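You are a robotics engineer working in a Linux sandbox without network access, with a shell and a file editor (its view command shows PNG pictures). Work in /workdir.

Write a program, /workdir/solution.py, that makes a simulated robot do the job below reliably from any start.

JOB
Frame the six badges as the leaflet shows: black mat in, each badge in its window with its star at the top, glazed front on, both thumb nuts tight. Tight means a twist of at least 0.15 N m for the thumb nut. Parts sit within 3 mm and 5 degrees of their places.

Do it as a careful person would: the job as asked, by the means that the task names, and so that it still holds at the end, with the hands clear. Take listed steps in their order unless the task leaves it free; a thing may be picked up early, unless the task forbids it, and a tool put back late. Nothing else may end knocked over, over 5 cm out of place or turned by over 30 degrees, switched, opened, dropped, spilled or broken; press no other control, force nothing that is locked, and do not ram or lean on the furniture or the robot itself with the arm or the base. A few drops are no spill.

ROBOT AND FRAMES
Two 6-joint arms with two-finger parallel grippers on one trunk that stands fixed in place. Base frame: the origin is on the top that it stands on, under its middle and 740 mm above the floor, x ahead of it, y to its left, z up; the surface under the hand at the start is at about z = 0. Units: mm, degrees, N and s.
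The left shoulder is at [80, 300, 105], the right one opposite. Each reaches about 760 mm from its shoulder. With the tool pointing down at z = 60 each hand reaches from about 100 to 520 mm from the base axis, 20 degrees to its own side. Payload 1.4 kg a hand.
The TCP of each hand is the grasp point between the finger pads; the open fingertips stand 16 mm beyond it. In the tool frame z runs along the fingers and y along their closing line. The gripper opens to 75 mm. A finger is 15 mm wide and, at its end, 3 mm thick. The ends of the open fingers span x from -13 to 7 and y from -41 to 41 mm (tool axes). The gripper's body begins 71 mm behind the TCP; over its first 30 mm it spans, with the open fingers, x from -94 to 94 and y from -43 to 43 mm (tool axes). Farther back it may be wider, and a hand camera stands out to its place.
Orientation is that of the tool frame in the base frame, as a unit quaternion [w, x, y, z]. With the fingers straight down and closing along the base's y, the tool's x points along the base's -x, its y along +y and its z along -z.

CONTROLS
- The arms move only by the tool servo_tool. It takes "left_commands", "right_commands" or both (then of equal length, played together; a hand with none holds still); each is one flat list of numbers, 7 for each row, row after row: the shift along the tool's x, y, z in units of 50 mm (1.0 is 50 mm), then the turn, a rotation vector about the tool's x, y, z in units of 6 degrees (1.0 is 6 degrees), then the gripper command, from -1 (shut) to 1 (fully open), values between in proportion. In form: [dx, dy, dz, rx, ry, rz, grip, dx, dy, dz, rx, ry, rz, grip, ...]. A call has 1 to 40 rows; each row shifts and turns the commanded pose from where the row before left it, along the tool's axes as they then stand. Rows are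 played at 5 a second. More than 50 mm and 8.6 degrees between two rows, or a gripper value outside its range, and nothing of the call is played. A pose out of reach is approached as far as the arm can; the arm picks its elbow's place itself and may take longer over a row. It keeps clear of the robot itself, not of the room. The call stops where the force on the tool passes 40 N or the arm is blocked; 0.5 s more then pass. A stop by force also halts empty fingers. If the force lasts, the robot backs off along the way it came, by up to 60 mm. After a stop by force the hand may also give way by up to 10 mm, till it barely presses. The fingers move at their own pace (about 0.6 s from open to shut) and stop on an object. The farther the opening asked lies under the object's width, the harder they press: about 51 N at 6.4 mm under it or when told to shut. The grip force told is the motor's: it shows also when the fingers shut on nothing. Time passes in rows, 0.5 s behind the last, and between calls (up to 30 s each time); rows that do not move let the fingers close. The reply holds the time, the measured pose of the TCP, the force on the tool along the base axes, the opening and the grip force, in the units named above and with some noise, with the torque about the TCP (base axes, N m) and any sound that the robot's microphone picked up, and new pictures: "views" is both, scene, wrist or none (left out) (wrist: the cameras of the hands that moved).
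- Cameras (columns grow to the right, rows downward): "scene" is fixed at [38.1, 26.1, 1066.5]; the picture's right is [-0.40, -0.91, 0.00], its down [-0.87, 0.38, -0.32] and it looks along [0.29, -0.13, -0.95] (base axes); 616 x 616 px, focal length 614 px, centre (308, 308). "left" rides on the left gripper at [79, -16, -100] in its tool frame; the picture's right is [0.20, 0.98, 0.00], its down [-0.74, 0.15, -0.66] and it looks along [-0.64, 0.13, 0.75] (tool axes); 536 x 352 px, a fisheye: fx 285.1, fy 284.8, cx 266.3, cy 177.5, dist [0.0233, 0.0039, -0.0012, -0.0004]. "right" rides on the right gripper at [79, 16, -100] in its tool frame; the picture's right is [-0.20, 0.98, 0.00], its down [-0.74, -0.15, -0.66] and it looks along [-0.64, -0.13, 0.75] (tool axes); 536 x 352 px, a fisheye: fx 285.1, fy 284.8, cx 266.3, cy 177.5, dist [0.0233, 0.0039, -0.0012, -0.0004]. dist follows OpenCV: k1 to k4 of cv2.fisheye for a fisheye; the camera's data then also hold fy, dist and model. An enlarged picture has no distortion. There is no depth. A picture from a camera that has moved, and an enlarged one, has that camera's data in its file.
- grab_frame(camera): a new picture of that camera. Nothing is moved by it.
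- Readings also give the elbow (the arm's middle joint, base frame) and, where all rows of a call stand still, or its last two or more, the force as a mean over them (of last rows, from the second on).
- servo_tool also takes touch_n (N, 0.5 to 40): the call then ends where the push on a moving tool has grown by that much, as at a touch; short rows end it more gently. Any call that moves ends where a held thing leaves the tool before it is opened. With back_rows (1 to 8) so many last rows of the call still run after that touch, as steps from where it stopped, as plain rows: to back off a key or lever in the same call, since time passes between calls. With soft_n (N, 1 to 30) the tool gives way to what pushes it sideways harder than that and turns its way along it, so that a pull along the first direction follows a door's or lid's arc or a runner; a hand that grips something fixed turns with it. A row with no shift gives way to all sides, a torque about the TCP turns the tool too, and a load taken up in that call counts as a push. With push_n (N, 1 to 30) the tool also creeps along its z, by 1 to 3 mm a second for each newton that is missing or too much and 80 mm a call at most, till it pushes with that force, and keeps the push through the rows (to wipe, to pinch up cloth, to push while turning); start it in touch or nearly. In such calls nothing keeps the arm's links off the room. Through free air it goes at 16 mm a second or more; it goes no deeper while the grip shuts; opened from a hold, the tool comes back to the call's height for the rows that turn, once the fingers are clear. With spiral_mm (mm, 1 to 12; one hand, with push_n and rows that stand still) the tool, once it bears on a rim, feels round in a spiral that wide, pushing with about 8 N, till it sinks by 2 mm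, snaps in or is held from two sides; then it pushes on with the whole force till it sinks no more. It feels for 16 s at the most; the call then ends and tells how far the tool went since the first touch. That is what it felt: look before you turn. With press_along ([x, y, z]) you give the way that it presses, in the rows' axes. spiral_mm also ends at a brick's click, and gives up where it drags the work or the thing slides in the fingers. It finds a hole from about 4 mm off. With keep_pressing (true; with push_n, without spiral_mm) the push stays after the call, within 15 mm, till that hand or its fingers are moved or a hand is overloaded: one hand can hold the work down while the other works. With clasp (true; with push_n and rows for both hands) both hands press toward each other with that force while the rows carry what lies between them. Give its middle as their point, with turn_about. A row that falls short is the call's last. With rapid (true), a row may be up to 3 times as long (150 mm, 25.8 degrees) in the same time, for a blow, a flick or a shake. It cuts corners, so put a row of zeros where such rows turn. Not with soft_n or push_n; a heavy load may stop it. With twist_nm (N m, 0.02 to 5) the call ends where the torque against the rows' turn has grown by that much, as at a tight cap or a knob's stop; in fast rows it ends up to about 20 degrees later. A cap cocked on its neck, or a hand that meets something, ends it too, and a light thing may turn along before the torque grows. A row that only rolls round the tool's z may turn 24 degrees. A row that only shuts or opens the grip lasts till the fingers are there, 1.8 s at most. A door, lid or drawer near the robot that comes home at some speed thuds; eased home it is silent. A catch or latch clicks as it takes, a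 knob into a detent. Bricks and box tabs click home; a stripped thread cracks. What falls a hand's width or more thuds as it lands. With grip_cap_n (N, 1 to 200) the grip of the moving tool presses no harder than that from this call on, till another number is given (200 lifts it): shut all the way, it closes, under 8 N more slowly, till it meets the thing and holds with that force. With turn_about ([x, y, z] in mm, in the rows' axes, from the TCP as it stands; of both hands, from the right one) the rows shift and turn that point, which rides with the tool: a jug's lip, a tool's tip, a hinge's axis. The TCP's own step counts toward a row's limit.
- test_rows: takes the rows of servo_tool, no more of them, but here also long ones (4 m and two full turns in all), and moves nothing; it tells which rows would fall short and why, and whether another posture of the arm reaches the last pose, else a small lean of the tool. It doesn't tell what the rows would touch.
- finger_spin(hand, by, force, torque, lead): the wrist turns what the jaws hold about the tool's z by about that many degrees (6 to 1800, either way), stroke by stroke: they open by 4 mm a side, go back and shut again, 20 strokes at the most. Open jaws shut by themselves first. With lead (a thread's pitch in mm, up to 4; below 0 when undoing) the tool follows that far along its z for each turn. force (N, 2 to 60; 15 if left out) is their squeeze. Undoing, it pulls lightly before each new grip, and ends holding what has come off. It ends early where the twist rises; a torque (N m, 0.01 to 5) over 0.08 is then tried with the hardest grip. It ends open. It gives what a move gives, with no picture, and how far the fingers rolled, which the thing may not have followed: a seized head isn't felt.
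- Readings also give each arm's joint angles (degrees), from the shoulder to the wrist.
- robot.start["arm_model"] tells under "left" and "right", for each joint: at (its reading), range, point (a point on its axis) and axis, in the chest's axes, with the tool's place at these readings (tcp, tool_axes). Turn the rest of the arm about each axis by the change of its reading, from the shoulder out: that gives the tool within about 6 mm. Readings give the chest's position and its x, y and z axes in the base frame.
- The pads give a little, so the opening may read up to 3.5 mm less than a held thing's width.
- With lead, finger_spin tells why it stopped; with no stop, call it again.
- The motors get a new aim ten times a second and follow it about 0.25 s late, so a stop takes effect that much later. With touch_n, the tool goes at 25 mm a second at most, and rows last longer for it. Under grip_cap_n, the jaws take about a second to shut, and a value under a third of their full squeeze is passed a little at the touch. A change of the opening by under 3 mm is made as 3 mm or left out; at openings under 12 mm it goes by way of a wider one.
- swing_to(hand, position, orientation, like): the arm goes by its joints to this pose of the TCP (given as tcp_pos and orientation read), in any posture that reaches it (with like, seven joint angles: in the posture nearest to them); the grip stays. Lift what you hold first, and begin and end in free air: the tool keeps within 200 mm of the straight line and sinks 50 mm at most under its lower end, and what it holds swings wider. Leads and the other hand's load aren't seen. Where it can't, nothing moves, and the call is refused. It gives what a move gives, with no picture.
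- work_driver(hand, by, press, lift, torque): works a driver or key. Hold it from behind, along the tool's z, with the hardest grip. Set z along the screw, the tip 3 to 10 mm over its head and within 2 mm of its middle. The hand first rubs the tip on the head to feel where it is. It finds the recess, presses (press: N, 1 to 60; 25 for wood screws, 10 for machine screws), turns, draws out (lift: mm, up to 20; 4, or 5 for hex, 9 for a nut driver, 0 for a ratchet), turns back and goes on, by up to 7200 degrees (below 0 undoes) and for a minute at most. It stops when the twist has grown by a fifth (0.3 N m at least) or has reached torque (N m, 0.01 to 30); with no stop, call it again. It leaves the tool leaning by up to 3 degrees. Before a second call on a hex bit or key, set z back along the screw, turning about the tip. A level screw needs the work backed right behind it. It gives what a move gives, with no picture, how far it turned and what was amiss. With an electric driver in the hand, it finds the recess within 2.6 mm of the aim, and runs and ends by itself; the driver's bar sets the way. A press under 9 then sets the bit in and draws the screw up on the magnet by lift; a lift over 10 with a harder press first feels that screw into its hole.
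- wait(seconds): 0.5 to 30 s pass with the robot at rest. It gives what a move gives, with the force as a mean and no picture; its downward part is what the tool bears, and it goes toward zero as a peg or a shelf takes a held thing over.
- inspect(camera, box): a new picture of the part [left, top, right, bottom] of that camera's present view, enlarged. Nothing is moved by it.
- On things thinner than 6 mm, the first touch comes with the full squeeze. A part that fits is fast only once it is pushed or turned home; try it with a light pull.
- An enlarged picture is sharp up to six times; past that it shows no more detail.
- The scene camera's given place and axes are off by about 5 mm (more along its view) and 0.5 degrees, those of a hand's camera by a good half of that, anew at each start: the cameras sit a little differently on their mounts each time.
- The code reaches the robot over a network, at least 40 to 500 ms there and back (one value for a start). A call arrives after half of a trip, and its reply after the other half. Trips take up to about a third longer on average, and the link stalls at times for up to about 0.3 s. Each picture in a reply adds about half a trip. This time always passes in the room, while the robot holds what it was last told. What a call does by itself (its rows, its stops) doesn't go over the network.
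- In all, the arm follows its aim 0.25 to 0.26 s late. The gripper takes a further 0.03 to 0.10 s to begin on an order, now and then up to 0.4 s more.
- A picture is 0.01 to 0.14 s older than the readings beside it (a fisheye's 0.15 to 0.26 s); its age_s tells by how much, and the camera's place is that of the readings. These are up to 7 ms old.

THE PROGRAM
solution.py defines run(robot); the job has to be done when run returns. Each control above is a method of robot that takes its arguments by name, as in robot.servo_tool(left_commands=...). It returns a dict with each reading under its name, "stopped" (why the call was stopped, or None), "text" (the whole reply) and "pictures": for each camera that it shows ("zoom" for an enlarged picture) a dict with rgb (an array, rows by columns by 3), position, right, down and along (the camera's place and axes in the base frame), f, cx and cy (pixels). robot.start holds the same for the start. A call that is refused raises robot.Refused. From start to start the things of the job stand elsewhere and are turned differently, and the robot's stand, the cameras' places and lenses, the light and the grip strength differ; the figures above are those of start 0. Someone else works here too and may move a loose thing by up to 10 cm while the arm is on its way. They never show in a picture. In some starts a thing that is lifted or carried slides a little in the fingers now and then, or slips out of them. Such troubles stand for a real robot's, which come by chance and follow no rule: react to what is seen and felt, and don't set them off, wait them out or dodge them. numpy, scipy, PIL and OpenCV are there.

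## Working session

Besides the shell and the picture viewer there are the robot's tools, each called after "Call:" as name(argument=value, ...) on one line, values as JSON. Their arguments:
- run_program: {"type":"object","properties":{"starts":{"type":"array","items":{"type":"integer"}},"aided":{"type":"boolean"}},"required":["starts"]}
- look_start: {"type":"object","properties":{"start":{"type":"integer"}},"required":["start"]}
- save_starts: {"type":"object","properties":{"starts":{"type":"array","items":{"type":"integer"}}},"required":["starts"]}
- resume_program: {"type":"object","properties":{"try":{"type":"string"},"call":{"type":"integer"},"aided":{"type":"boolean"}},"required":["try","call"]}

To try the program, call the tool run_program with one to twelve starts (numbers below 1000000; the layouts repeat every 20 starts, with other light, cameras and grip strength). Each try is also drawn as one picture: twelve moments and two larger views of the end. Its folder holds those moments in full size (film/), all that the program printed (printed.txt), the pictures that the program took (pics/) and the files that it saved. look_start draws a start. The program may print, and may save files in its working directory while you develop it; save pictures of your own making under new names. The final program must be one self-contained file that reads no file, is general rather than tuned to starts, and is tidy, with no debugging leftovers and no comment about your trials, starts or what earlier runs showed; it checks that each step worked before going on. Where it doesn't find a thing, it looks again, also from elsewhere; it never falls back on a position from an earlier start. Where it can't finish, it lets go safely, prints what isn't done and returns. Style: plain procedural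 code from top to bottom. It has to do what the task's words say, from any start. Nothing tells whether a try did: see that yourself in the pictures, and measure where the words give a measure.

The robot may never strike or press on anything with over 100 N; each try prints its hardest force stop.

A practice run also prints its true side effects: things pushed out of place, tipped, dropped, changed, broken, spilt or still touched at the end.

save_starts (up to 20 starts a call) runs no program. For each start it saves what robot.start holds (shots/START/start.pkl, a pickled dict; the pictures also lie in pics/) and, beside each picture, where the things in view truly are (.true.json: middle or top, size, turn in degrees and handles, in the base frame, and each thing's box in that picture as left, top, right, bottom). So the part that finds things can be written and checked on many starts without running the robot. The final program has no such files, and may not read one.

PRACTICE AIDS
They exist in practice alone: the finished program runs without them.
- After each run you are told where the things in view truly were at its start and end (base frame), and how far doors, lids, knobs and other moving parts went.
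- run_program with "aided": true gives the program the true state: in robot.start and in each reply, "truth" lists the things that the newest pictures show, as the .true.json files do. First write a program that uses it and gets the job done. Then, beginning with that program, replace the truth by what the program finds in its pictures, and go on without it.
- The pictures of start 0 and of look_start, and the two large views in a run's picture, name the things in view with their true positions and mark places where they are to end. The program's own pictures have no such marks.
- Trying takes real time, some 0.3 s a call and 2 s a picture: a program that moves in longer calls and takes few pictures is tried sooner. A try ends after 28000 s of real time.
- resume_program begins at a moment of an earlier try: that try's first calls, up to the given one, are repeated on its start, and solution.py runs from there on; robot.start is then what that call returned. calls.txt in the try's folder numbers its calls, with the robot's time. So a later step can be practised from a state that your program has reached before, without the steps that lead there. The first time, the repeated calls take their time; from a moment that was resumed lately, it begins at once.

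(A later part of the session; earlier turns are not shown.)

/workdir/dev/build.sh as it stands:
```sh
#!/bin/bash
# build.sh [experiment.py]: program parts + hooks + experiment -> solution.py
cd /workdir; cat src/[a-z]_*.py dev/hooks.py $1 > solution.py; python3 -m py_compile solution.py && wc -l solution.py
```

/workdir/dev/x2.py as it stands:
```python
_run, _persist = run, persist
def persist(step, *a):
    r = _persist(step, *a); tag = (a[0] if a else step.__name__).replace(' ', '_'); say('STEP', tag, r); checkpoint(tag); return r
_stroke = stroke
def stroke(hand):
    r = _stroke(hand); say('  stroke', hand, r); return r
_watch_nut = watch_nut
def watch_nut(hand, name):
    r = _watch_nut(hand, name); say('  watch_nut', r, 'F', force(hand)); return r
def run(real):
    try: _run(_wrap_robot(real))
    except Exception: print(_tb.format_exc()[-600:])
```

```bash
cd /workdir; cat src/d_find.py src/e_handle.py
```

```text
# ---------------------------------------------------------------- recognising things

def face(picture, frame, points):
    """The colours at points of a thing's top face, and whether they show."""
    places = project(picture, carry(frame, points))[0][None]
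    return sample(picture["colour"], places)[0], sample(picture["free"], places)[0] > 0.99


def disc_points(radius, step):
    axis = np.arange(-radius, radius + 0.01, step)
    points = block(axis, axis, [0])
    return points[np.hypot(points[:, 0], points[:, 1]) < radius]


def read_badge(picture, frame):
    """The badge's colour, and its pose with x toward the star; None if no star shows."""
    points = disc_points(16.5, 0.5)
    colours, shows = face(picture, frame, points)
    if shows.mean() < 0.5:
        return None, None
    white = colours.min(1)
    low, high = np.percentile(white[shows], (30, 95))
    ground = np.median(colours[shows & (white <= low)], axis=0)
    white = np.clip((white - low) / max(high - low, 20), 0, 1)
    scores = []
    for yaw in range(0, 360, 3):
        local = carry(pose(turn=(0, 0, -yaw)), points)
        from_star = np.hypot(local[:, 0] - STAR_OFFSET, local[:, 1])
        core, around = shows & (from_star < 3), shows & (from_star > 6) & (local[:, 0] > 1.5)
        scores.append(white[core].sum() / max(core.sum(), 60) - white[around].sum() / max(around.sum(), 60))
    hue, saturation, _ = cv2.cvtColor(ground[None, None] / 255, cv2.COLOR_RGB2HSV)[0, 0]
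    if max(scores) < 0.6 or saturation < 0.3:
        return None, None
    name = min(HUES, key=lambda colour: abs(wrapped(hue - HUES[colour])))
    return name, frame @ pose(turn=(0, 0, 3 * int(np.argmax(scores))))


def has_right_inside(picture, kind, frame):
    """Tells the two frames apart: the box shows its pale floor or the black mat, the front shows dim glass."""
    web = np.vstack([block([0], range(-80, 81, 8), [-10]), block(range(-56, 57, 8), (-30.5, 30.5), [-10])])
    inside, shows = face(picture, frame, web)
    rail, rail_shows = face(picture, frame, rectangle((75, 105))[:, :3])
    if shows.sum() < 8 or rail_shows.sum() < 10:
        return False
    low, middle = np.percentile(inside[shows, 1], (30, 50)) / np.median(rail[rail_shows, 1])
    return low > 0.32 if kind == "front" else low < 0.32 or middle > 0.83


def recognise(picture, kind, guess, spread):
    """Measures a candidate. Gives its name and pose, or two Nones if it is not of that kind."""
    if kind == "badge":
        frame, share = fit([picture], "ring", guess, spread, 3)
        name, frame = read_badge(picture, frame) if share > 0.6 else (None, None)
        return (name, fit([picture], "badge", frame, spread, 0.8)[0]) if name else (None, None)
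    frame, share = (fit if kind == "nut" else measure)([picture], kind, guess, spread, 5 if kind == "nut" else 12)
    if kind == "mat" and 0.4 < share < 0.85:
        shifted = [fit([picture], kind, frame @ pose((0, y, 0)), spread, 5) for y in (-61, 61)]
        frame, share = max([(frame, share), *shifted], key=lambda result: result[1])
    if share < 0.6 or (kind in ("box", "front") and not has_right_inside(picture, kind, frame)):
        return None, None
    return kind, frame


def spot(picture, name, centre, half, spread):
    """Looks for a thing within half of centre and notes it, with any other badge that shows."""
    kind, seen = kind_of(name), False
    heights = {"badge": (centre[2], 23, 11), "nut": (centre[2],)}.get(kind, (centre[2], centre[2] - 12))
    for mounted in STUDS.keys() & things.keys() if kind == "nut" else ():
        cover(picture, things[mounted], [2.2 * piece for piece in solids(mounted)])
    for height in heights:
        for guess in candidates(picture, kind, np.r_[centre[:2], height], half, {"badge": 6, "nut": 8}.get(kind, 2)):
            found, frame = recognise(picture, kind, guess, spread)
            if found in WINDOWS or (found and not seen):
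                turn = 0 if kind == "badge" else wrapped(yaw_of(frame), 180) - yaw_of(frame)
                things[found] = frame @ pose(turn=(0, 0, turn))
                seen = seen or found == name
        if seen:
            return True
    return False


def around(centre, radius):
    return arc(radius, centre[2], centre[:2], 12)[:, :3]


def nearest_hand(point):
    return min(arms, key=lambda hand: bearing(hand, point)[1])


def view_pose(hand, centre, roll=0.0, height=100.0):
    """A pose from which the hand's camera looks down on centre, clear of the leaflet behind the box."""
    azimuth, distance = bearing(hand, centre)
    tips = np.r_[centre[:2], height] - heading(azimuth) * (distance - np.clip(distance, 190, 490))
    if "box" in things:
        tips[0] = min(tips[0], things["box"][0, 3] + 125)
    return hand_pose(tips, azimuth + roll)


def look_for(hand, name, centre, half, roll=0.0):
    if arms[hand]["gap"] < 70:
        set_gap(hand, 75)
    travel(hand, view_pose(hand, centre, roll))
    size = half + (25 if kind_of(name) in ("badge", "nut") else 110)
    return spot(look(hand, around(centre, size)), name, centre, half, arms[hand]["spread"])


def search(name):
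    """Finds a thing: where it was last seen, then with the scene camera, then hand over the whole table."""
    height = {"box": BOX_TOP, "front": 34}.get(name, 22)
    if name in things:
        centre = things[name][:3, 3]
        if look_for(nearest_hand(centre), name, centre, 110):
            return
    for hand in arms:
        if not arms[hand]["parked"]:
            park(hand)
    middle = things["box"][:2, 3] if "box" in things else (330, 0)
    likely = {"box": 0, "front": 260, "nut": 260}.get(name, -260)
    for y in sorted((-260, 0, 260), key=lambda y: abs(y - likely)):
        centre = np.array([middle[0], middle[1] + y, height], float)
        if spot(look("scene", around(centre, 260)), name, centre, 230, [40, 40, 10, 1, 1, 6]):
            return
    grid = [(x, y) for y in range(-390, 391, 130) for x in (-30, 100, -160)]
    for roll in (0, 60):
        for x, y in sorted(grid, key=lambda place: abs(place[1] - likely)):
            centre = np.array([max(170, middle[0] + x), middle[1] + y, height], float)
            hand = nearest_hand(centre)
            if look_for(hand, name, centre, 110, roll * SIDE[hand]):
                return
    raise RuntimeError(f"the {name} is nowhere to be seen")


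# ---------------------------------------------------------------- calibration on the box

def fingertip_sightings(hand):
    """Each fingertip's apex in the tool frame, with the ray along which the camera sees it."""
    arm, frame = arms[hand], tool(hand)
    apexes = [np.array([6.7, side * (arm["gap"] / 2 + 1.55), 15]) for side in (-1, 1)]
    picture = look(hand, carry(frame, block((-3, 17), (-50, 50), [15])))
    brightness, result = picture["colour"].max(2), []
    for apex in apexes:
        up = np.cross((0, 1, 0), apex - arm["mount"][:3, 3])
        aside, along = np.meshgrid(np.arange(-9, 9, 0.1), np.arange(-14, 10, 0.1))
        points = apex + aside[..., None] * (0, 1, 0) + along[..., None] * up / np.linalg.norm(up)
        patch = sample(brightness, project(picture, carry(frame, points))[0])
        finger, ground = np.percentile(patch[:40], 10), np.median(patch)
        _, labels, boxes, _ = cv2.connectedComponentsWithStats(np.uint8(patch < 0.6 * finger + 0.4 * ground))
        dark = labels == 1 + boxes[1:, 4].argmax()
        top = np.flatnonzero(dark.sum(1) >= 5).max()
        if ground > 1.5 * finger and 30 < top < len(patch) - 5 and dark[top - 14:top - 4].sum() < 400:
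            seen = points[top, int(round(np.nonzero(dark[top - 14:top - 4])[1].mean()))]
            ray = carry(inverse(arm["mount"]), seen)
            result.append((apex, ray / np.linalg.norm(ray)))
    return result


def adjust(hand, views, tips):
    """Fits the joints' zero points, the arm's footing and the camera's mount. Gives each view's misfit."""
    arm = arms[hand]
    usual = np.array([3] * 6 + [30, 30, 10, 0.5, 0.5] + [3, 3, 3, 0.3, 0.3, 0.3])

    def misfits(values):
        arm["offsets"], arm["base"] = values[:6], pose(values[6:9], (*values[9:11], 0))
        arm["mount"] = moved(arm["stated mount"], values[11:14], values[14:17])
        result = [difference(tool(hand, joints) @ arm["mount"] @ seen, things["box"]) / [1, 1, 0.7, 0.2, 0.2, 0.2]
                  for joints, seen in views]
        result += [np.cross(carry(inverse(arm["mount"]), apex), ray) / 0.15 for apex, ray in tips]
        return np.concatenate(result + [values / usual])

    best = least_squares(misfits, np.zeros(len(usual)), loss="soft_l1", f_scale=2)
    return np.abs(misfits(best.x)[:6 * len(views)]).reshape(-1, 6).max(1)


def calibrate(hand):
    """The joints read some degrees wrong, so the hand first measures itself against the box and its own fingers."""
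    arm, views, tips = arms[hand], [], []
    for back, roll, height in ((0, 0, 110), (-10, 75, 85), (-20, -75, 110), (70, 20, 135), (-45, 0, 70),
                               (20, 40, 120), (20, -40, 90), (0, -20, 130)):
        box = things["box"]
        centre = box[:3, 3]
        travel(hand, view_pose(hand, centre - heading(bearing(hand, centre)[0]) * back, roll, height))
        if len(tips) < 4:
            tips += fingertip_sightings(hand)
        picture = look(hand, carry(box, rectangle((100, 130))[:, :3]))
        if spot(picture, "box", centre, 30 if views else 90, [30, 30, 15, 4, 4, 6]):
            views.append((arm["joints"], inverse(picture["pose"]) @ things["box"]))
            things["box"] = box
            misfits = adjust(hand, views, tips)
            if len(views) >= 4 and misfits.max() > 5:
                del views[misfits.argmax()]
                adjust(hand, views, tips)
        if len(views) >= 5 and len(tips) >= 2:
            break
    if len(views) < 4 or len(tips) < 2:
        raise RuntimeError(f"the {hand} hand could not be calibrated")
    arm["spread"] = [20, 20, 6, 1.5, 1.5, 6]


# ---------------------------------------------------------------- choosing a grasp

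def grasps(kind):
    """Tool poses in a thing's frame, each with a cost."""
    if kind == "mat":
        return [(tilt + abs(y) / 10, hand_pose((0, y, -6), yaw, tilt))
                for y in (0, -61, 61) for yaw in (90, -90) for tilt in range(0, 25, 2)]
    if kind == "front":
        return [(tilt + (x > 0) * 20, hand_pose((x, 0, -9), yaw, tilt))
                for x in (-75, 75) for yaw in (90, -90) for tilt in range(0, 21, 4)]
    if kind == "nut":
        return [(0, hand_pose((0, 0, -9), yaw)) for yaw in range(-180, 180, 15)]
    return [(tilt, hand_pose((0, 0, -5.7 + 0.08 * tilt), yaw, tilt))
            for yaw in range(-180, 180, 15) for tilt in range(0, 15, 2)]


def finger_room(frame, gap, name):
    """How far the fingers, opened to gap, stay from the other things, and the gripper from the trunk."""
    sides = [(7, 3, 16), (-7, 3, 16), (7, 5, 6), (-4, 5, 6), (-14.5, 5, 6), (7, 9, -9), (-26, 9, -9)]
    points = carry(frame, [(x, side * (gap / 2 + y), z) for x, y, z in sides for side in (-1, 1)])
    body = carry(frame, block((-94, 0, 110), (-45, 45), [-90]))
    room = np.hypot(body[:, 0], body[:, 1]).min() - TRUNK_RADIUS
    for other, place in things.items():
        if other in (name, "mat"):
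            continue
        x, y, _ = np.abs(carry(inverse(place), points)).T
        if other in ("box", "front"):
            aside = np.abs(np.maximum(x - 75, y - 105)) - 10
        else:
            aside = np.hypot(x, y) - (BADGE_RADIUS if other in WINDOWS else NUT_RADIUS)
        room = min(room, np.maximum(aside, 2 * (points[:, 2] - place[2, 3])).min())
    return room


def roll_of(hand, frame):
    """How far the tool in this pose is rolled from looking away from its arm's axis."""
    return wrapped(yaw_of(frame) + 180 - bearing(hand, frame[:3, 3])[0])


def turned_for(hand, place, grasp, roll=0.0):
    """The place, turned about its upright axis so that the hand in this grasp has that roll."""
    return moved(place, turn=(0, 0, roll - roll_of(hand, place @ grasp)))


def choose_grasp(name, goal, any_turn):
    """The hand and the grasp that serve best both where the thing lies and at goal, or None."""
    kind = kind_of(name)
    opening, width, _ = GRIPS[kind]
    options = []
    for cost, grasp in grasps(kind):
        start = things[name] @ grasp
        cost += 3 * max(0, 3 - finger_room(start, opening, name))
        for hand in arms:
            end = (turned_for(hand, goal, grasp) if any_turn else goal) @ grasp
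            roll = max(abs(roll_of(hand, frame)) for frame in (start, end))
            if roll < 113 and max(bearing(hand, frame[:3, 3])[1] for frame in (start, end)) < 570:
                crowding = 3 * max(0, 3 - finger_room(end, width + 4, name))
                options.append((cost + crowding + roll / 40, hand, grasp, (start, end)))
    for _, hand, grasp, ends in sorted(options, key=lambda option: option[0]):
        if all(solve(hand, raised(end, height), 4.0) is not None for end in ends for height in (HOVER[kind], 0)):
            return hand, grasp
    return None


# ---------------------------------------------------------------- picking up and setting down

def look_over(hand, name, frame, margin=8):
    """A picture of a thing in this pose."""
    return look(hand, carry(frame, np.vstack(solids(name)) * (1 + margin / SIZES[kind_of(name)])))


def track(name, picture, tilt=0.7):
    """Measures a thing anew near the pose in which it was last seen. Its tilt is good to about tilt."""
    frame, share = measure([picture], kind_of(name), things[name], (4, 4, 3, tilt, tilt, 2), 5)
    if share > 0.65:
        things[name] = frame
    elif not spot(picture, name, things[name][:3, 3], 25, (20, 20, 6, tilt, tilt, 6)):
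        raise RuntimeError(f"the {name} is not where it was")


def check_hold(hand, picture):
    """Measures how the held thing sits in the fingers, and marks what it hides."""
    arm = arms[hand]
    name = arm["held"]
    if not holds(hand):
        raise RuntimeError(f"the {name} is no longer in the hand")
    spread = (3, 3, 2, 0.3, 0.3, 0.1) if name == "nut" else (4, 4, 3, 4, 4, 4)
    frame, share = measure([picture], kind_of(name), tool(hand) @ arm["in hand"], spread, 4)
    if share < 0.6:
        raise RuntimeError(f"the {name} has shifted in the hand")
    arm["in hand"], things[name] = inverse(tool(hand)) @ frame, frame
    cover(picture, frame, solids(name))


def holds(hand):
    arm = arms[hand]
    return arm["held"] is not None and abs(arm["gap"] - GRIPS[kind_of(arm["held"])][1]) < 5


def pick_up(hand, name, grasp):
    """Takes the thing. Gives False, with the hand empty, if it is not where it was seen."""
    arm, kind = arms[hand], kind_of(name)
    opening, _, squeeze = GRIPS[kind]
    planned = things[name]
    set_gap(hand, opening)
    travel(hand, raised(planned @ grasp, 45))
    if not spot(look_over(hand, name, planned, 25), name, planned[:3, 3], 25, arm["spread"]):
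        search(name)
        return False
    if kind == "nut":
        things[name] = moved(things[name], turn=(0, 0, yaw_of(planned) - yaw_of(things[name])))
    if np.abs(difference(things[name], planned)[3:]).max() > 8:
        return False
    above = 5 - carry(grasp, (0, 0, FINGERTIP))[2]
    for _ in range(3):
        settle(hand, raised(things[name] @ grasp, above), 1.0, 2)
        track(name, look_over(hand, name, things[name]))
        goal = things[name] @ grasp
        error = difference(goal, tool(hand))
        if np.linalg.norm(error[:2]) > 12 or np.abs(error[3:]).max() > 8:
            return False
        if np.linalg.norm(error[:2]) < (1.2 if kind == "nut" else 2.0):
            break
    expect_free(sink(hand, goal[2, 3]))
    set_gap(hand, 0, squeeze)
    arm["held"], arm["taken from"], arm["in hand"] = name, things[name], inverse(tool(hand)) @ things[name]
    arm["in hand"][1, 3] = inverse(grasp)[1, 3]
    if not holds(hand):
        raise RuntimeError(f"the fingers missed the {name}")
    expect_free(sink(hand, goal[2, 3] + 14, 3))
    return True


def carry_over(hand, goal, height, within=2.0):
    """Brings the held thing to height above goal."""
    arm = arms[hand]
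    target = raised(goal, height) @ inverse(arm["in hand"])
    if np.linalg.norm(difference(target, tool(hand))[:2]) > 15:
        travel(hand, raised(target, 8))
    return settle(hand, target, within, 3 if within > 1 else 6, SIZES[kind_of(arm["held"])])


def lower(hand, goal):
    """Takes the held thing straight down to goal's height, and on until it rests."""
    expect_free(sink(hand, (goal @ inverse(arms[hand]["in hand"]))[2, 3] + 1))
    for _ in range(6):
        height = tool(hand)[2, 3]
        expect_free(sink(hand, height - 2.5, 1.0))
        if height - tool(hand)[2, 3] < 1.2:
            return


def let_go(hand):
    """Opens a little and draws the fingers straight up."""
    arm = arms[hand]
    things[arm["held"]] = tool(hand) @ arm["in hand"]
    set_gap(hand, max(arm["gap"], GRIPS[kind_of(arm["held"])][1]) + 5)
    arm["held"] = None
    sink(hand, tool(hand)[2, 3] + 22, 4)


def set_down(hand, place):
    carry_over(hand, place, 12)
    lower(hand, place)
    let_go(hand)


def relay(name):
    """Lays a thing on the table before the board, where either hand can take it."""
    kind = kind_of(name)
    for y in (0, 50, -50, 100, -100) if kind in ("badge", "nut") else ():
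        place = pose((things["box"][0, 3] - 130 - SIZES[kind], y, THICKNESS[kind]))
        others = [frame for other, frame in things.items() if other != name]
        choice = choose_grasp(name, place, True)
        if choice and all(np.linalg.norm(difference(frame, place)[:2]) > 75 for frame in others):
            hand, grasp = choice
            if pick_up(hand, name, grasp):
                set_down(hand, turned_for(hand, place, grasp))
            return
    del things[name]
    raise RuntimeError(f"no hand reaches the {name}")


def fetch(name, goal):
    """Takes the thing in a hand that can bring it to goal, and gives that hand."""
    if name not in things:
        search(name)
    for _ in range(6):
        choice = choose_grasp(name, goal, name == "nut")
        if choice is None:
            relay(name)
        elif pick_up(choice[0], name, choice[1]):
            return choice[0]
    raise RuntimeError(f"the {name} could not be picked up")


def free_hands():
    """After a mishap: puts back what a hand still holds, and notes where a lost thing fell."""
    take_readings(robot.wait(seconds=1.0))
    for hand, arm in arms.items():
        name = arm["held"]
        if name and holds(hand):
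            set_down(hand, arm["taken from"])
        elif name:
            lost = levelled(tool(hand) @ arm["in hand"])
            things[name], arm["held"] = raised(lost, arm["taken from"][2, 3] - lost[2, 3]), None
        if arm["grip"] == -1:
            set_gap(hand, arm["gap"] + 8)
```

```bash
cd /workdir; cat src/f_steps.py src/g_run.py dev/hooks.py dev/x3.py; tail -60 runs/022_start0/log.txt
```

```text
# ---------------------------------------------------------------- the leaflet's steps

def place_of(name):
    """Where a part belongs."""
    x, y = {**WINDOWS, **STUDS}.get(name, (0, 0))
    bed = {"front": 0, "nut": THICKNESS["front"]}.get(kind_of(name), -BOX_DEPTH)
    return things["box"] @ pose((x, y, bed + THICKNESS[kind_of(name)]))


def misplacement(name):
    """How far a part is from its place, along that place's axes."""
    return difference(inverse(place_of(name)) @ things[name], np.eye(4))


def put_mat():
    hand = fetch("mat", place_of("mat"))
    for height in (HOVER["mat"] + 8, HOVER["mat"]):
        carry_over(hand, place_of("mat"), height)
        picture = look_over(hand, "box", things["box"])
        check_hold(hand, picture)
        track("box", picture)
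    carry_over(hand, place_of("mat"), HOVER["mat"] - 2, 0.8)
    expect_free(sink(hand, (place_of("mat") @ inverse(arms[hand]["in hand"]))[2, 3] + 2))
    let_go(hand)
    travel(hand, raised(tool(hand), 40))
    picture = look_over(hand, "box", things["box"])
    track("box", picture)
    cover(picture, things["box"], solids("box"))
    things["mat"] = place_of("mat")
    track("mat", picture, 4)
    error = misplacement("mat")
    return abs(error[2]) < 2.5 and np.abs(error[3:5]).max() < 1.5


def track_window(name, picture):
    """Measures the badge's window anew, and moves the box's pose along with it."""
    guess = raised(place_of(name), THICKNESS["mat"] - THICKNESS["badge"])
    frame, share = measure([picture], "window", guess, (4, 4, 2, 0.3, 0.3, 0.01), 5)
    if share < 0.6:
        raise RuntimeError(f"the window for the {name} badge does not show")
    things["box"] = moved(things["box"], difference(frame, guess)[:3])


def badge_is_in(name):
    error = misplacement(name)
    return np.linalg.norm(error[:2]) < 3 and abs(error[2]) < 2.5 and np.linalg.norm(error[3:5]) < 2.3 and abs(error[5]) < 3


def put_badge(name):
    hand = fetch(name, place_of(name))
    carry_over(hand, place_of(name), HOVER["badge"])
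    picture = look_over(hand, name, raised(place_of(name), 8), 14)
    check_hold(hand, picture)
    track_window(name, picture)
    carry_over(hand, place_of(name), 8, 0.7)
    expect_free(sink(hand, (place_of(name) @ inverse(arms[hand]["in hand"]))[2, 3] + 0.5))
    let_go(hand)
    things[name] = place_of(name)
    track(name, look_over(hand, name, things[name]), 5)
    return badge_is_in(name)


def look_from_above():
    """A picture of the box in which all six windows show between the fingers."""
    set_gap("left", 75)
    travel("left", hand_pose(carry(things["box"], (-8, 62, 100)), yaw_of(things["box"]) - 90))
    return look_over("left", "box", things["box"])


def survey_badges():
    """Measures all badges against the box and sets anew any that has shifted."""
    track("box", look_from_above())
    for name in WINDOWS:
        picture = look_over("left", name, place_of(name), 14)
        if not spot(picture, name, place_of(name)[:3, 3], 12, (4, 4, 3, 1.5, 1.5, 6)) or not badge_is_in(name):
            put_badge(name)
            return False
        seats[name] = inverse(things["box"]) @ things[name]
    return True


def track_display(picture):
    """Measures the box anew by the badges, which still show when the front hides its rails."""
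    frame, share = measure([picture], "display", things["box"], (4, 4, 3, 1, 1, 2), 5)
    if share < 0.5:
        raise RuntimeError("the badges do not show through the glass")
    things["box"] = frame


def watch_front(hand):
    """How far the held front is from its place."""
    picture = look_over(hand, "box", things["box"])
    check_hold(hand, picture)
    track_display(picture)
    return misplacement("front")


def front_is_on():
    """Looks from above whether the front lies flush on the box."""
    picture = look_from_above()
    frame, share = measure([picture], "front", place_of("front"), (4, 4, 4, 2, 2, 2), 5)
    if share < 0.65 or not has_right_inside(picture, "front", frame):
        return False
    things["front"] = frame
    cover(picture, frame, solids("front"))
    track_display(picture)
    error = misplacement("front")
    return np.abs(error[:3]).max() < 2.5 and np.abs(error[3:]).max() < 1.5


def put_front():
    if "front" in things and np.linalg.norm(misplacement("front")[:2]) < 15 and front_is_on():
        return True
    hand = fetch("front", place_of("front"))
    carry_over(hand, place_of("front"), HOVER["front"] + 4)
    watch_front(hand)
    for x, y in NUDGES:
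        carry_over(hand, place_of("front") @ pose((x, y, 0)), STUD_HEIGHT + 3.5, 0.6)
        tips = tool(hand)[2, 3] - watch_front(hand)[2] + STUD_HEIGHT
        expect_free(sink(hand, tips - 7, 1.5))
        error = watch_front(hand)
        if error[2] + STUD_Y * abs(np.radians(error[3])) < STUD_HEIGHT - 2.5:
            lower(hand, place_of("front"))
            let_go(hand)
            return front_is_on()
        expect_free(sink(hand, tips + 5))
    raise RuntimeError("the front does not go onto the studs")


def track_closed_box(hand):
    """Measures the box anew by the front that lies on it."""
    picture = look_over(hand, "front", place_of("front"), 4)
    frame, share = measure([picture], "front", place_of("front"), (4, 4, 3, 1, 1, 2), 5)
    if share < 0.65:
        raise RuntimeError("the box is not where it was")
    things["front"], things["box"] = frame, frame @ pose((0, 0, -THICKNESS["front"]))


def watch_nut(hand, name):
    """How far the held nut is from its seat on the stud of that name."""
    track_closed_box(hand)
    check_hold(hand, look_over(hand, "nut", tool(hand) @ arms[hand]["in hand"], 12))
    return difference(things["nut"], place_of(name))[:3]


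def stroke(hand):
    """Turns the gripped nut clockwise and opens. Gives the angle at which it was tight, or None."""
    start = tool(hand)
    turns = np.linspace(0, -STROKE_ROLL - roll_of(hand, start), 31)[1:]
    reply = follow(hand, [solve_leaning(hand, moved(start, (0, 0, PITCH * turn / 360), (0, 0, turn))) for turn in turns],
                   twist_nm=TWIST)
    set_gap(hand, 44)
    if reply["stopped"] and "torque" in reply["stopped"]:
        return abs(wrapped(yaw_of(start) - yaw_of(tool(hand))))
    return expect_free(reply)


def start_nut(name):
    """Sets a loose nut on the stud and gives it a first stroke."""
    hand = fetch("nut", place_of(name))
    arm = arms[hand]
    for attempt, (x, y) in enumerate([(0, 0), *NUDGES]):
        goal = turned_for(hand, place_of(name) @ pose((x, y, 0)), inverse(arm["in hand"]), STROKE_ROLL)
        carry_over(hand, goal, *((12, 0.5) if attempt else (HOVER["nut"], 2.0)))
        seat = tool(hand)[2, 3] - watch_nut(hand, name)[2]
        if attempt:
            expect_free(sink(hand, seat + 3, 1.5))
            error = watch_nut(hand, name)
            if error[2] + np.linalg.norm(error[:2]) < STUD_HEIGHT - THICKNESS["front"] + 0.2:
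                things[name], arm["held"] = things.pop("nut"), None
                return stroke(hand)
            expect_free(sink(hand, seat + 14))
    raise RuntimeError(f"the {name} does not go onto its stud")


def look_at_stud(hand, name):
    """Brings the open fingers over the stud, rolled back for a stroke. Notes the nut on it, if there is one."""
    if abs(arms[hand]["gap"] - 44) > 3:
        set_gap(hand, 44)
    grasp = hand_pose((0, 0, 12), 0)
    travel(hand, turned_for(hand, place_of(name), grasp, STROKE_ROLL) @ grasp)
    track_closed_box(hand)
    guess = raised(place_of(name), 3)
    frame, share = fit([look_over(hand, name, guess, 12)], "nut", guess, (1, 1, 4, 0.3, 0.3, 0.1), 4)
    things.pop(name, None)
    if share > 0.45 and np.linalg.norm(difference(frame, guess)[:2]) < 3:
        things[name] = frame
    return name in things


def put_nut(name):
    """Runs a nut down its stud, until two strokes in a row end on the full twist."""
    hand, was_tight = nearest_hand(place_of(name)[:3, 3]), False
    if not look_at_stud(hand, name):
        start_nut(name)
    grasp = hand_pose((0, 0, -8), 0)
    for _ in range(16):
        if not look_at_stud(hand, name):
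            raise RuntimeError(f"the {name} is not on its stud")
        settle(hand, turned_for(hand, things[name], grasp, STROKE_ROLL) @ grasp, 1.5, 3)
        set_gap(hand, 0, 40)
        if abs(arms[hand]["gap"] - GRIPS["nut"][1]) > 4:
            raise RuntimeError(f"the fingers missed the {name}")
        angle = stroke(hand)
        if was_tight and angle is not None and angle < 60:
            return misplacement(name)[2] < 2.5
        was_tight = angle is not None
    return False


# ---------------------------------------------------------------- the job

def get_ready():
    search("box")
    things["box"] = pose(np.r_[things["box"][:2, 3], BOX_TOP], (0, 0, yaw_of(things["box"])))
    for hand in arms:
        calibrate(hand)
    return True


def find_box_again(closed):
    """Looks whether the box has been moved, and takes along what is noted as being on it."""
    before, name = things["box"], "front" if closed else "box"
    on_it = {other: inverse(before) @ frame for other, frame in things.items()
             if np.all(np.abs(carry(inverse(before), frame[:3, 3])[:2]) < FRAME_OUTER)}
    centre = things[name][:3, 3]
    if look_for(nearest_hand(centre), name, centre, 120):
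        box = things[name] @ inverse(on_it[name])
        things.update({other: box @ frame for other, frame in on_it.items()})


def persist(step, *arguments):
    """Tries a step until it has worked, clearing up after each mishap."""
    for attempt in range(8):
        try:
            if attempt:
                free_hands()
            if attempt and step is not get_ready:
                find_box_again(step is put_nut)
            if step(*arguments):
                return True
        except (RuntimeError, robot.Refused) as trouble:
            print(f"Trouble: {trouble}.")
    return False


def withdraw():
    """Lets go of anything still held and takes both hands clear of the work."""
    for action, arguments in ((free_hands, ()), (park, ("left",)), (park, ("right",))):
        try:
            action(*arguments)
        except (RuntimeError, robot.Refused) as trouble:
            print(f"Trouble: {trouble}.")


def run(the_robot):
    global robot
    robot = the_robot
    for hand in SIDE:
        set_up_arm(hand)
    steps = [("measuring the arms", get_ready), ("the mat", put_mat),
             *((f"the {name} badge", put_badge, name) for name in WINDOWS),
             ("checking the badges", survey_badges), ("the glazed front", put_front),
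             *((f"the {name}", put_nut, name) for name in STUDS)]
    while steps and persist(*steps[0][1:]):
        del steps[0]
    withdraw()
    print("Not done: " + ", ".join(step[0] for step in steps) + "." if steps else "The badges are framed.")


# ======== development hooks ========
import pickle as _pk, time as _time, os as _os, copy as _copy, types as _types, traceback as _tb
from PIL import Image as _Image
np.set_printoptions(linewidth=220, suppress=True, precision=2)
_D = dict(n=0, calls=0, t0=_time.time(), clock=0, log=open('log.txt', 'w'), depth=0)
def six(T): return np.r_[T[:3, 3], difference(T, levelled(T))[3:5], yaw_of(T)]
def say(*a): print(f"[{_D['calls']:3d} {_D['clock']:4.0f}s]", *a, file=_D['log'], flush=True)
def _wrap_robot(real):
    w = _types.SimpleNamespace(start=real.start, Refused=real.Refused)
    def mk(name):
        def f(**k):
            _D['calls'] += 1
            r = getattr(real, name)(**k)
            _D['clock'] = r.get('clock', _D['clock'])
            if name != 'inspect': _D['last'] = r
            if name not in ('inspect', 'grab_frame') and [l for l in r['text'].split('\n') if l.strip() and not l.startswith(('left', 'right', 'chest', 'clock'))]:
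                say('!!', name, {a: b for a, b in k.items() if 'commands' not in a}, '|', r.get('stopped'), '|', [l for l in r['text'].split('\n') if not l.startswith(('left', 'right', 'chest', 'clock'))], 'gaps', r.get('left_finger_gap'), r.get('right_finger_gap'))
            return r
        return f
    for n in ('servo_tool', 'inspect', 'grab_frame', 'wait', 'finger_spin', 'test_rows', 'swing_to'): setattr(w, n, mk(n))
    return w
_look = look
def look(camera, points):
    p = _look(camera, points); _D['n'] += 1; p['id'] = _D['n']
    _Image.fromarray(p['rgb']).save(f"p{_D['n']:03d}.png")
    meta = {k: v for k, v in p.items() if k not in ('rgb', 'colour', 'free')}
    meta.update(cam=camera, things=dict(things), seats=dict(seats), arm=dict(arms[camera]) if camera in arms else None, tool=tool(camera) if camera in arms else None)
    _pk.dump(meta, open(f"p{_D['n']:03d}.pkl", 'wb')); return p
_fit = fit
def fit(pictures, shape, guess, spread, reach, *a, **k):
    T, q = _fit(pictures, shape, guess, spread, reach, *a, **k)
    with open('fits.pkl', 'ab') as f: _pk.dump(dict(ids=[p['id'] for p in pictures], shape=shape, guess=guess, spread=spread, reach=reach, T=T, q=q, free=[np.packbits(p['free'] > .5) for p in pictures] if q > .4 or reach < 12 and shape not in ('ring', 'nut') else None), f)
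    if shape != 'ring' and (q > .4 or reach < 12 and shape != 'nut') and not (shape == 'badge' and reach < 1): say('  fit', [p['id'] for p in pictures], shape, six(T), 'd', difference(T, guess), f'q {q:.2f}')
    return T, q
def _trace(name):
    f = globals().get(name)
    if f is None: return
    def g(*a, **k):
        short = lambda v: six(v) if isinstance(v, np.ndarray) and v.shape == (4, 4) else '..' if isinstance(v, (list, dict)) or callable(v) else v
        if name in _BEFORE: say('>', name, *map(short, a))
        try: r = f(*a, **k)
        except RuntimeError as e:
            if not hasattr(e, 'told'): e.told = 1; say('XX', name, e)
            raise
        if name == 'spot': say('  spot', a[0]['id'], a[1], r, six(things[a[1]]) if r else '')
        elif name in _AFTER: say(' ', name, *map(short, a), '->', *(map(short, r) if isinstance(r, tuple) else [short(r)]))
        return r
    globals()[name] = g
_BEFORE = ['start_nut', 'find_box_again', 'survey_badges', 'search', 'calibrate', 'pick_up', 'put_mat', 'put_badge', 'put_front', 'put_nut', 'relay', 'set_down', 'lower']
_AFTER = ['settle', 'adjust', 'choose_grasp', 'misplacement', 'spot']
for _n in set(_BEFORE + _AFTER): _trace(_n)
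def force(hand): return np.array(_D['last'][hand + '_ft_force'])
_sink = sink
def sink(hand, height, *a, **k):
    s = tool(hand); r = _sink(hand, height, *a, **k)
    say('  sink', hand, f'{s[2,3]:.1f}->{height:.1f}', 'err', difference(tool(hand), raised(s, height - s[2, 3])), 'F', force(hand)); return r
_set_gap = set_gap
def set_gap(hand, gap, *a, **k):
    r = _set_gap(hand, gap, *a, **k); say('  gap', hand, gap, '->', arms[hand]['gap'], r[hand + '_gripper_force']); return r
def checkpoint(tag):
    _pk.dump(dict(arms=arms, things=things, seats=seats, start={k: v for k, v in robot.start.items() if k != 'truth'}, calls=_D['calls']), open(f'state_{tag}.pkl', 'wb')); say('== checkpoint', tag, 'real', round(_time.time() - _D['t0']))
def restore(real, tag):
    "after resume_program: takes the state of the try named in /workdir/tmp/resume.txt"
    global robot
    st = _pk.load(open(f"/workdir/runs/{open('/workdir/tmp/resume.txt').read().strip()}/state_{tag}.pkl", 'rb'))
    robot = _wrap_robot(real); robot.start = st['start']; arms.update(st['arms']); things.update(st["things"]); seats.update(st.get("seats", {})); _D['calls'] = st['calls']
    take_readings(robot.wait(seconds=0.5))
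def begin(real):
    global robot
    robot = _wrap_robot(real)
    for h in SIDE: set_up_arm(h)
def run(real):
    restore(real, 'front')
    try:
        for n in STUDS: persist(put_nut, n)
        withdraw()
    except Exception: print(_tb.format_exc()[-600:])
[441 1138s]   stroke right None
[443 1146s]   fit [51] front [350.59  11.    40.36  -0.31   0.15   0.24] d [ 1.08 -0.77 -0.17 -0.03 -0.04  0.39] q 0.91
[444 1146s]   fit [52] nut [351.4  -93.93  59.83  -0.25   0.15   0.24] d [ 0.33 -0.01  1.91  0.05 -0.   -0.  ] q 0.72
[446 1154s]   settle right [ 351.36  -93.95   67.83 -151.34   96.98  -32.65] 1.5 3 -> [ 0.4   0.06  1.35  0.33 -0.04  0.09]
[447 1156s]   gap right 0 -> 23.0 39.5
[449 1165s]   gap right 44 -> 43.9 0.0
[449 1165s]   stroke right None
[451 1173s]   fit [53] front [350.28  11.26  40.27  -0.3    0.14   0.48] d [-0.31  0.27 -0.08  0.01 -0.01  0.24] q 0.89
[452 1173s]   fit [54] nut [351.56 -93.78  59.35  -0.22   0.17   0.48] d [ 0.37 -0.12  1.53  0.08  0.03 -0.  ] q 0.68
[454 1180s]   settle right [ 351.52  -93.79   67.35 -151.37   96.99  -32.65] 1.5 3 -> [-0.36  0.63  1.36  0.28 -0.15 -0.38]
[455 1182s]   gap right 0 -> 23.0 36.0
[457 1191s]   gap right 44 -> 43.9 0.0
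[457 1191s]   stroke right None
[459 1199s]   fit [55] front [350.14  11.3   40.2   -0.32   0.23   0.42] d [-0.14  0.04 -0.07 -0.02  0.09 -0.06] q 0.89
[460 1199s]   fit [56] nut [351.36 -93.63  58.53  -0.28   0.26   0.42] d [ 0.4  -0.01  0.75  0.04  0.03 -0.  ] q 0.64
[462 1207s]   settle right [ 351.31  -93.64   66.53 -151.39   96.85  -32.61] 1.5 3 -> [-0.35 -0.24 -0.96  0.01  0.16  0.27]
[463 1209s]   gap right 0 -> 22.7 39.0
[465 1217s]   gap right 44 -> 43.6 0.1
[465 1217s]   stroke right None
[467 1225s]   fit [57] front [350.45  11.12  40.29  -0.37   0.26   0.47] d [ 0.31 -0.18  0.1  -0.04  0.04  0.06] q 0.87
[468 1225s]   fit [58] nut [351.71 -93.72  57.84  -0.32   0.3    0.47] d [ 0.33  0.07 -0.12  0.05  0.03 -0.  ] q 0.68
[470 1233s]   settle right [ 351.65  -93.73   65.84 -151.29   96.95  -32.65] 1.5 3 -> [-0.1  -0.09  2.24  0.27 -0.31  0.08]
[471 1235s]   gap right 0 -> 22.3 38.8
[473 1244s]   gap right 44 -> 44.3 0.0
[473 1244s]   stroke right None
[475 1251s]   fit [59] front [350.44  11.26  40.31  -0.31   0.15   0.5 ] d [-0.    0.14  0.01  0.06 -0.11  0.02] q 0.88
[476 1251s]   fit [60] nut [352.01 -93.49  58.54  -0.24   0.2    0.5 ] d [ 0.62  0.17  0.67  0.06  0.04 -0.  ] q 0.65
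[478 1259s]   settle right [ 351.97  -93.51   66.54 -151.35   96.99  -32.65] 1.5 3 -> [-0.71  0.2  -0.96 -0.03  0.02 -0.03]
[479 1261s]   gap right 0 -> 22.3 38.5
[481 1270s]   gap right 44 -> 43.9 0.2
[481 1270s]   stroke right None
[483 1278s]   fit [61] front [350.37  10.98  40.51  -0.35   0.18   0.4 ] d [-0.07 -0.28  0.2  -0.05  0.03 -0.09] q 0.90
[484 1278s]   fit [62] nut [351.66 -94.04  57.28  -0.3    0.2    0.4 ] d [ 0.5  -0.11 -0.87  0.05  0.03 -0.  ] q 0.64
[486 1285s]   settle right [ 351.61  -94.06   65.28 -151.24   97.06  -32.69] 1.5 3 -> [-0.45  0.57  0.08  0.09 -0.16  0.05]
[487 1287s]   gap right 0 -> 22.7 38.8
[489 1296s]   gap right 44 -> 44.3 0.0
[489 1296s]   stroke right None
[491 1304s]   fit [63] front [350.52  12.    40.69  -0.21   0.13   0.42] d [ 0.14  1.01  0.18  0.14 -0.04  0.02] q 0.91
[492 1304s]   fit [64] nut [351.73 -93.15  56.62  -0.16   0.15   0.42] d [ 0.4  -0.2  -1.45  0.04  0.02 -0.  ] q 0.67
[494 1312s]   settle right [ 351.7   -93.15   64.62 -151.54   96.84  -32.58] 1.5 3 -> [ 1.25 -0.43 -0.46  0.03  0.06  0.05]
[495 1314s]   gap right 0 -> 22.7 38.8
[497 1323s]   gap right 44 -> 43.6 0.1
[497 1323s]   stroke right None
[499 1331s]   fit [65] front [350.37  11.19  40.18  -0.41   0.17   0.4 ] d [-0.15 -0.81 -0.51 -0.2   0.04 -0.02] q 0.90
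[500 1331s]   fit [66] nut [351.6  -93.86  55.88  -0.37   0.2    0.4 ] d [ 0.45 -0.15 -2.05  0.04  0.02 -0.  ] q 0.65
[502 1339s]   settle right [ 351.55  -93.88   63.88 -151.23   96.94  -32.66] 1.5 3 -> [ 0.5  -0.83  0.29  0.07 -0.06 -0.14]
[503 1341s]   gap right 0 -> 22.7 38.8
[504 1348s] !! servo_tool {'twist_nm': 0.3} | stopped in row 29 (right hand): the torque grew by the amount asked; the commanded pose is now the measured one | ['stopped in row 29 (right hand): the torque grew by the amount asked; the commanded pose is now the measured one'] gaps 29.2 22.0
[505 1350s]   gap right 44 -> 44.3 0.1
[505 1350s]   stroke right 155.1419786024502
[507 1358s]   fit [67] front [349.74  11.8   40.47  -0.3    0.17  -0.43] d [-0.63  0.61  0.29  0.11 -0.   -0.83] q 0.88
[508 1358s]   fit [68] nut [349.32 -93.22  55.25  -0.29   0.17  -0.43] d [ 0.32 -0.1  -2.76  0.01 -0.01 -0.  ] q 0.72
[510 1366s]   settle right [ 349.28  -93.24   63.25 -151.8    96.19  -32.36] 1.5 3 -> [-0.37 -0.88  0.17  0.05  0.12 -0.21]
[511 1368s]   gap right 0 -> 22.7 37.9
[512 1370s] !! servo_tool {'twist_nm': 0.3} | stopped in row 6 (right hand): the torque grew by the amount asked; the commanded pose is now the measured one | ['stopped in row 6 (right hand): the torque grew by the amount asked; the commanded pose is now the measured one'] gaps 29.2 22.3
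[513 1372s]   gap right 44 -> 44.3 0.1
[513 1372s]   stroke right 26.034490772809136
[513 1372s]   misplacement right nut -> [ 0.32 -0.1   0.24  0.01 -0.01 -0.  ]
[513 1372s] STEP right_nut True
[513 1372s] == checkpoint right_nut real 1720
```

```bash
cd /workdir; dev/build.sh dev/x2.py; df -h /workdir | tail -1; du -sh runs; free -m
```

```text
1387 solution.py
/dev/vda        252G  2.5G   79G   4% /
1.1G	runs
               total        used        free      shared  buff/cache   available
Mem:            3984         257        3825          13          50        3726
Swap:              0           0           0
```

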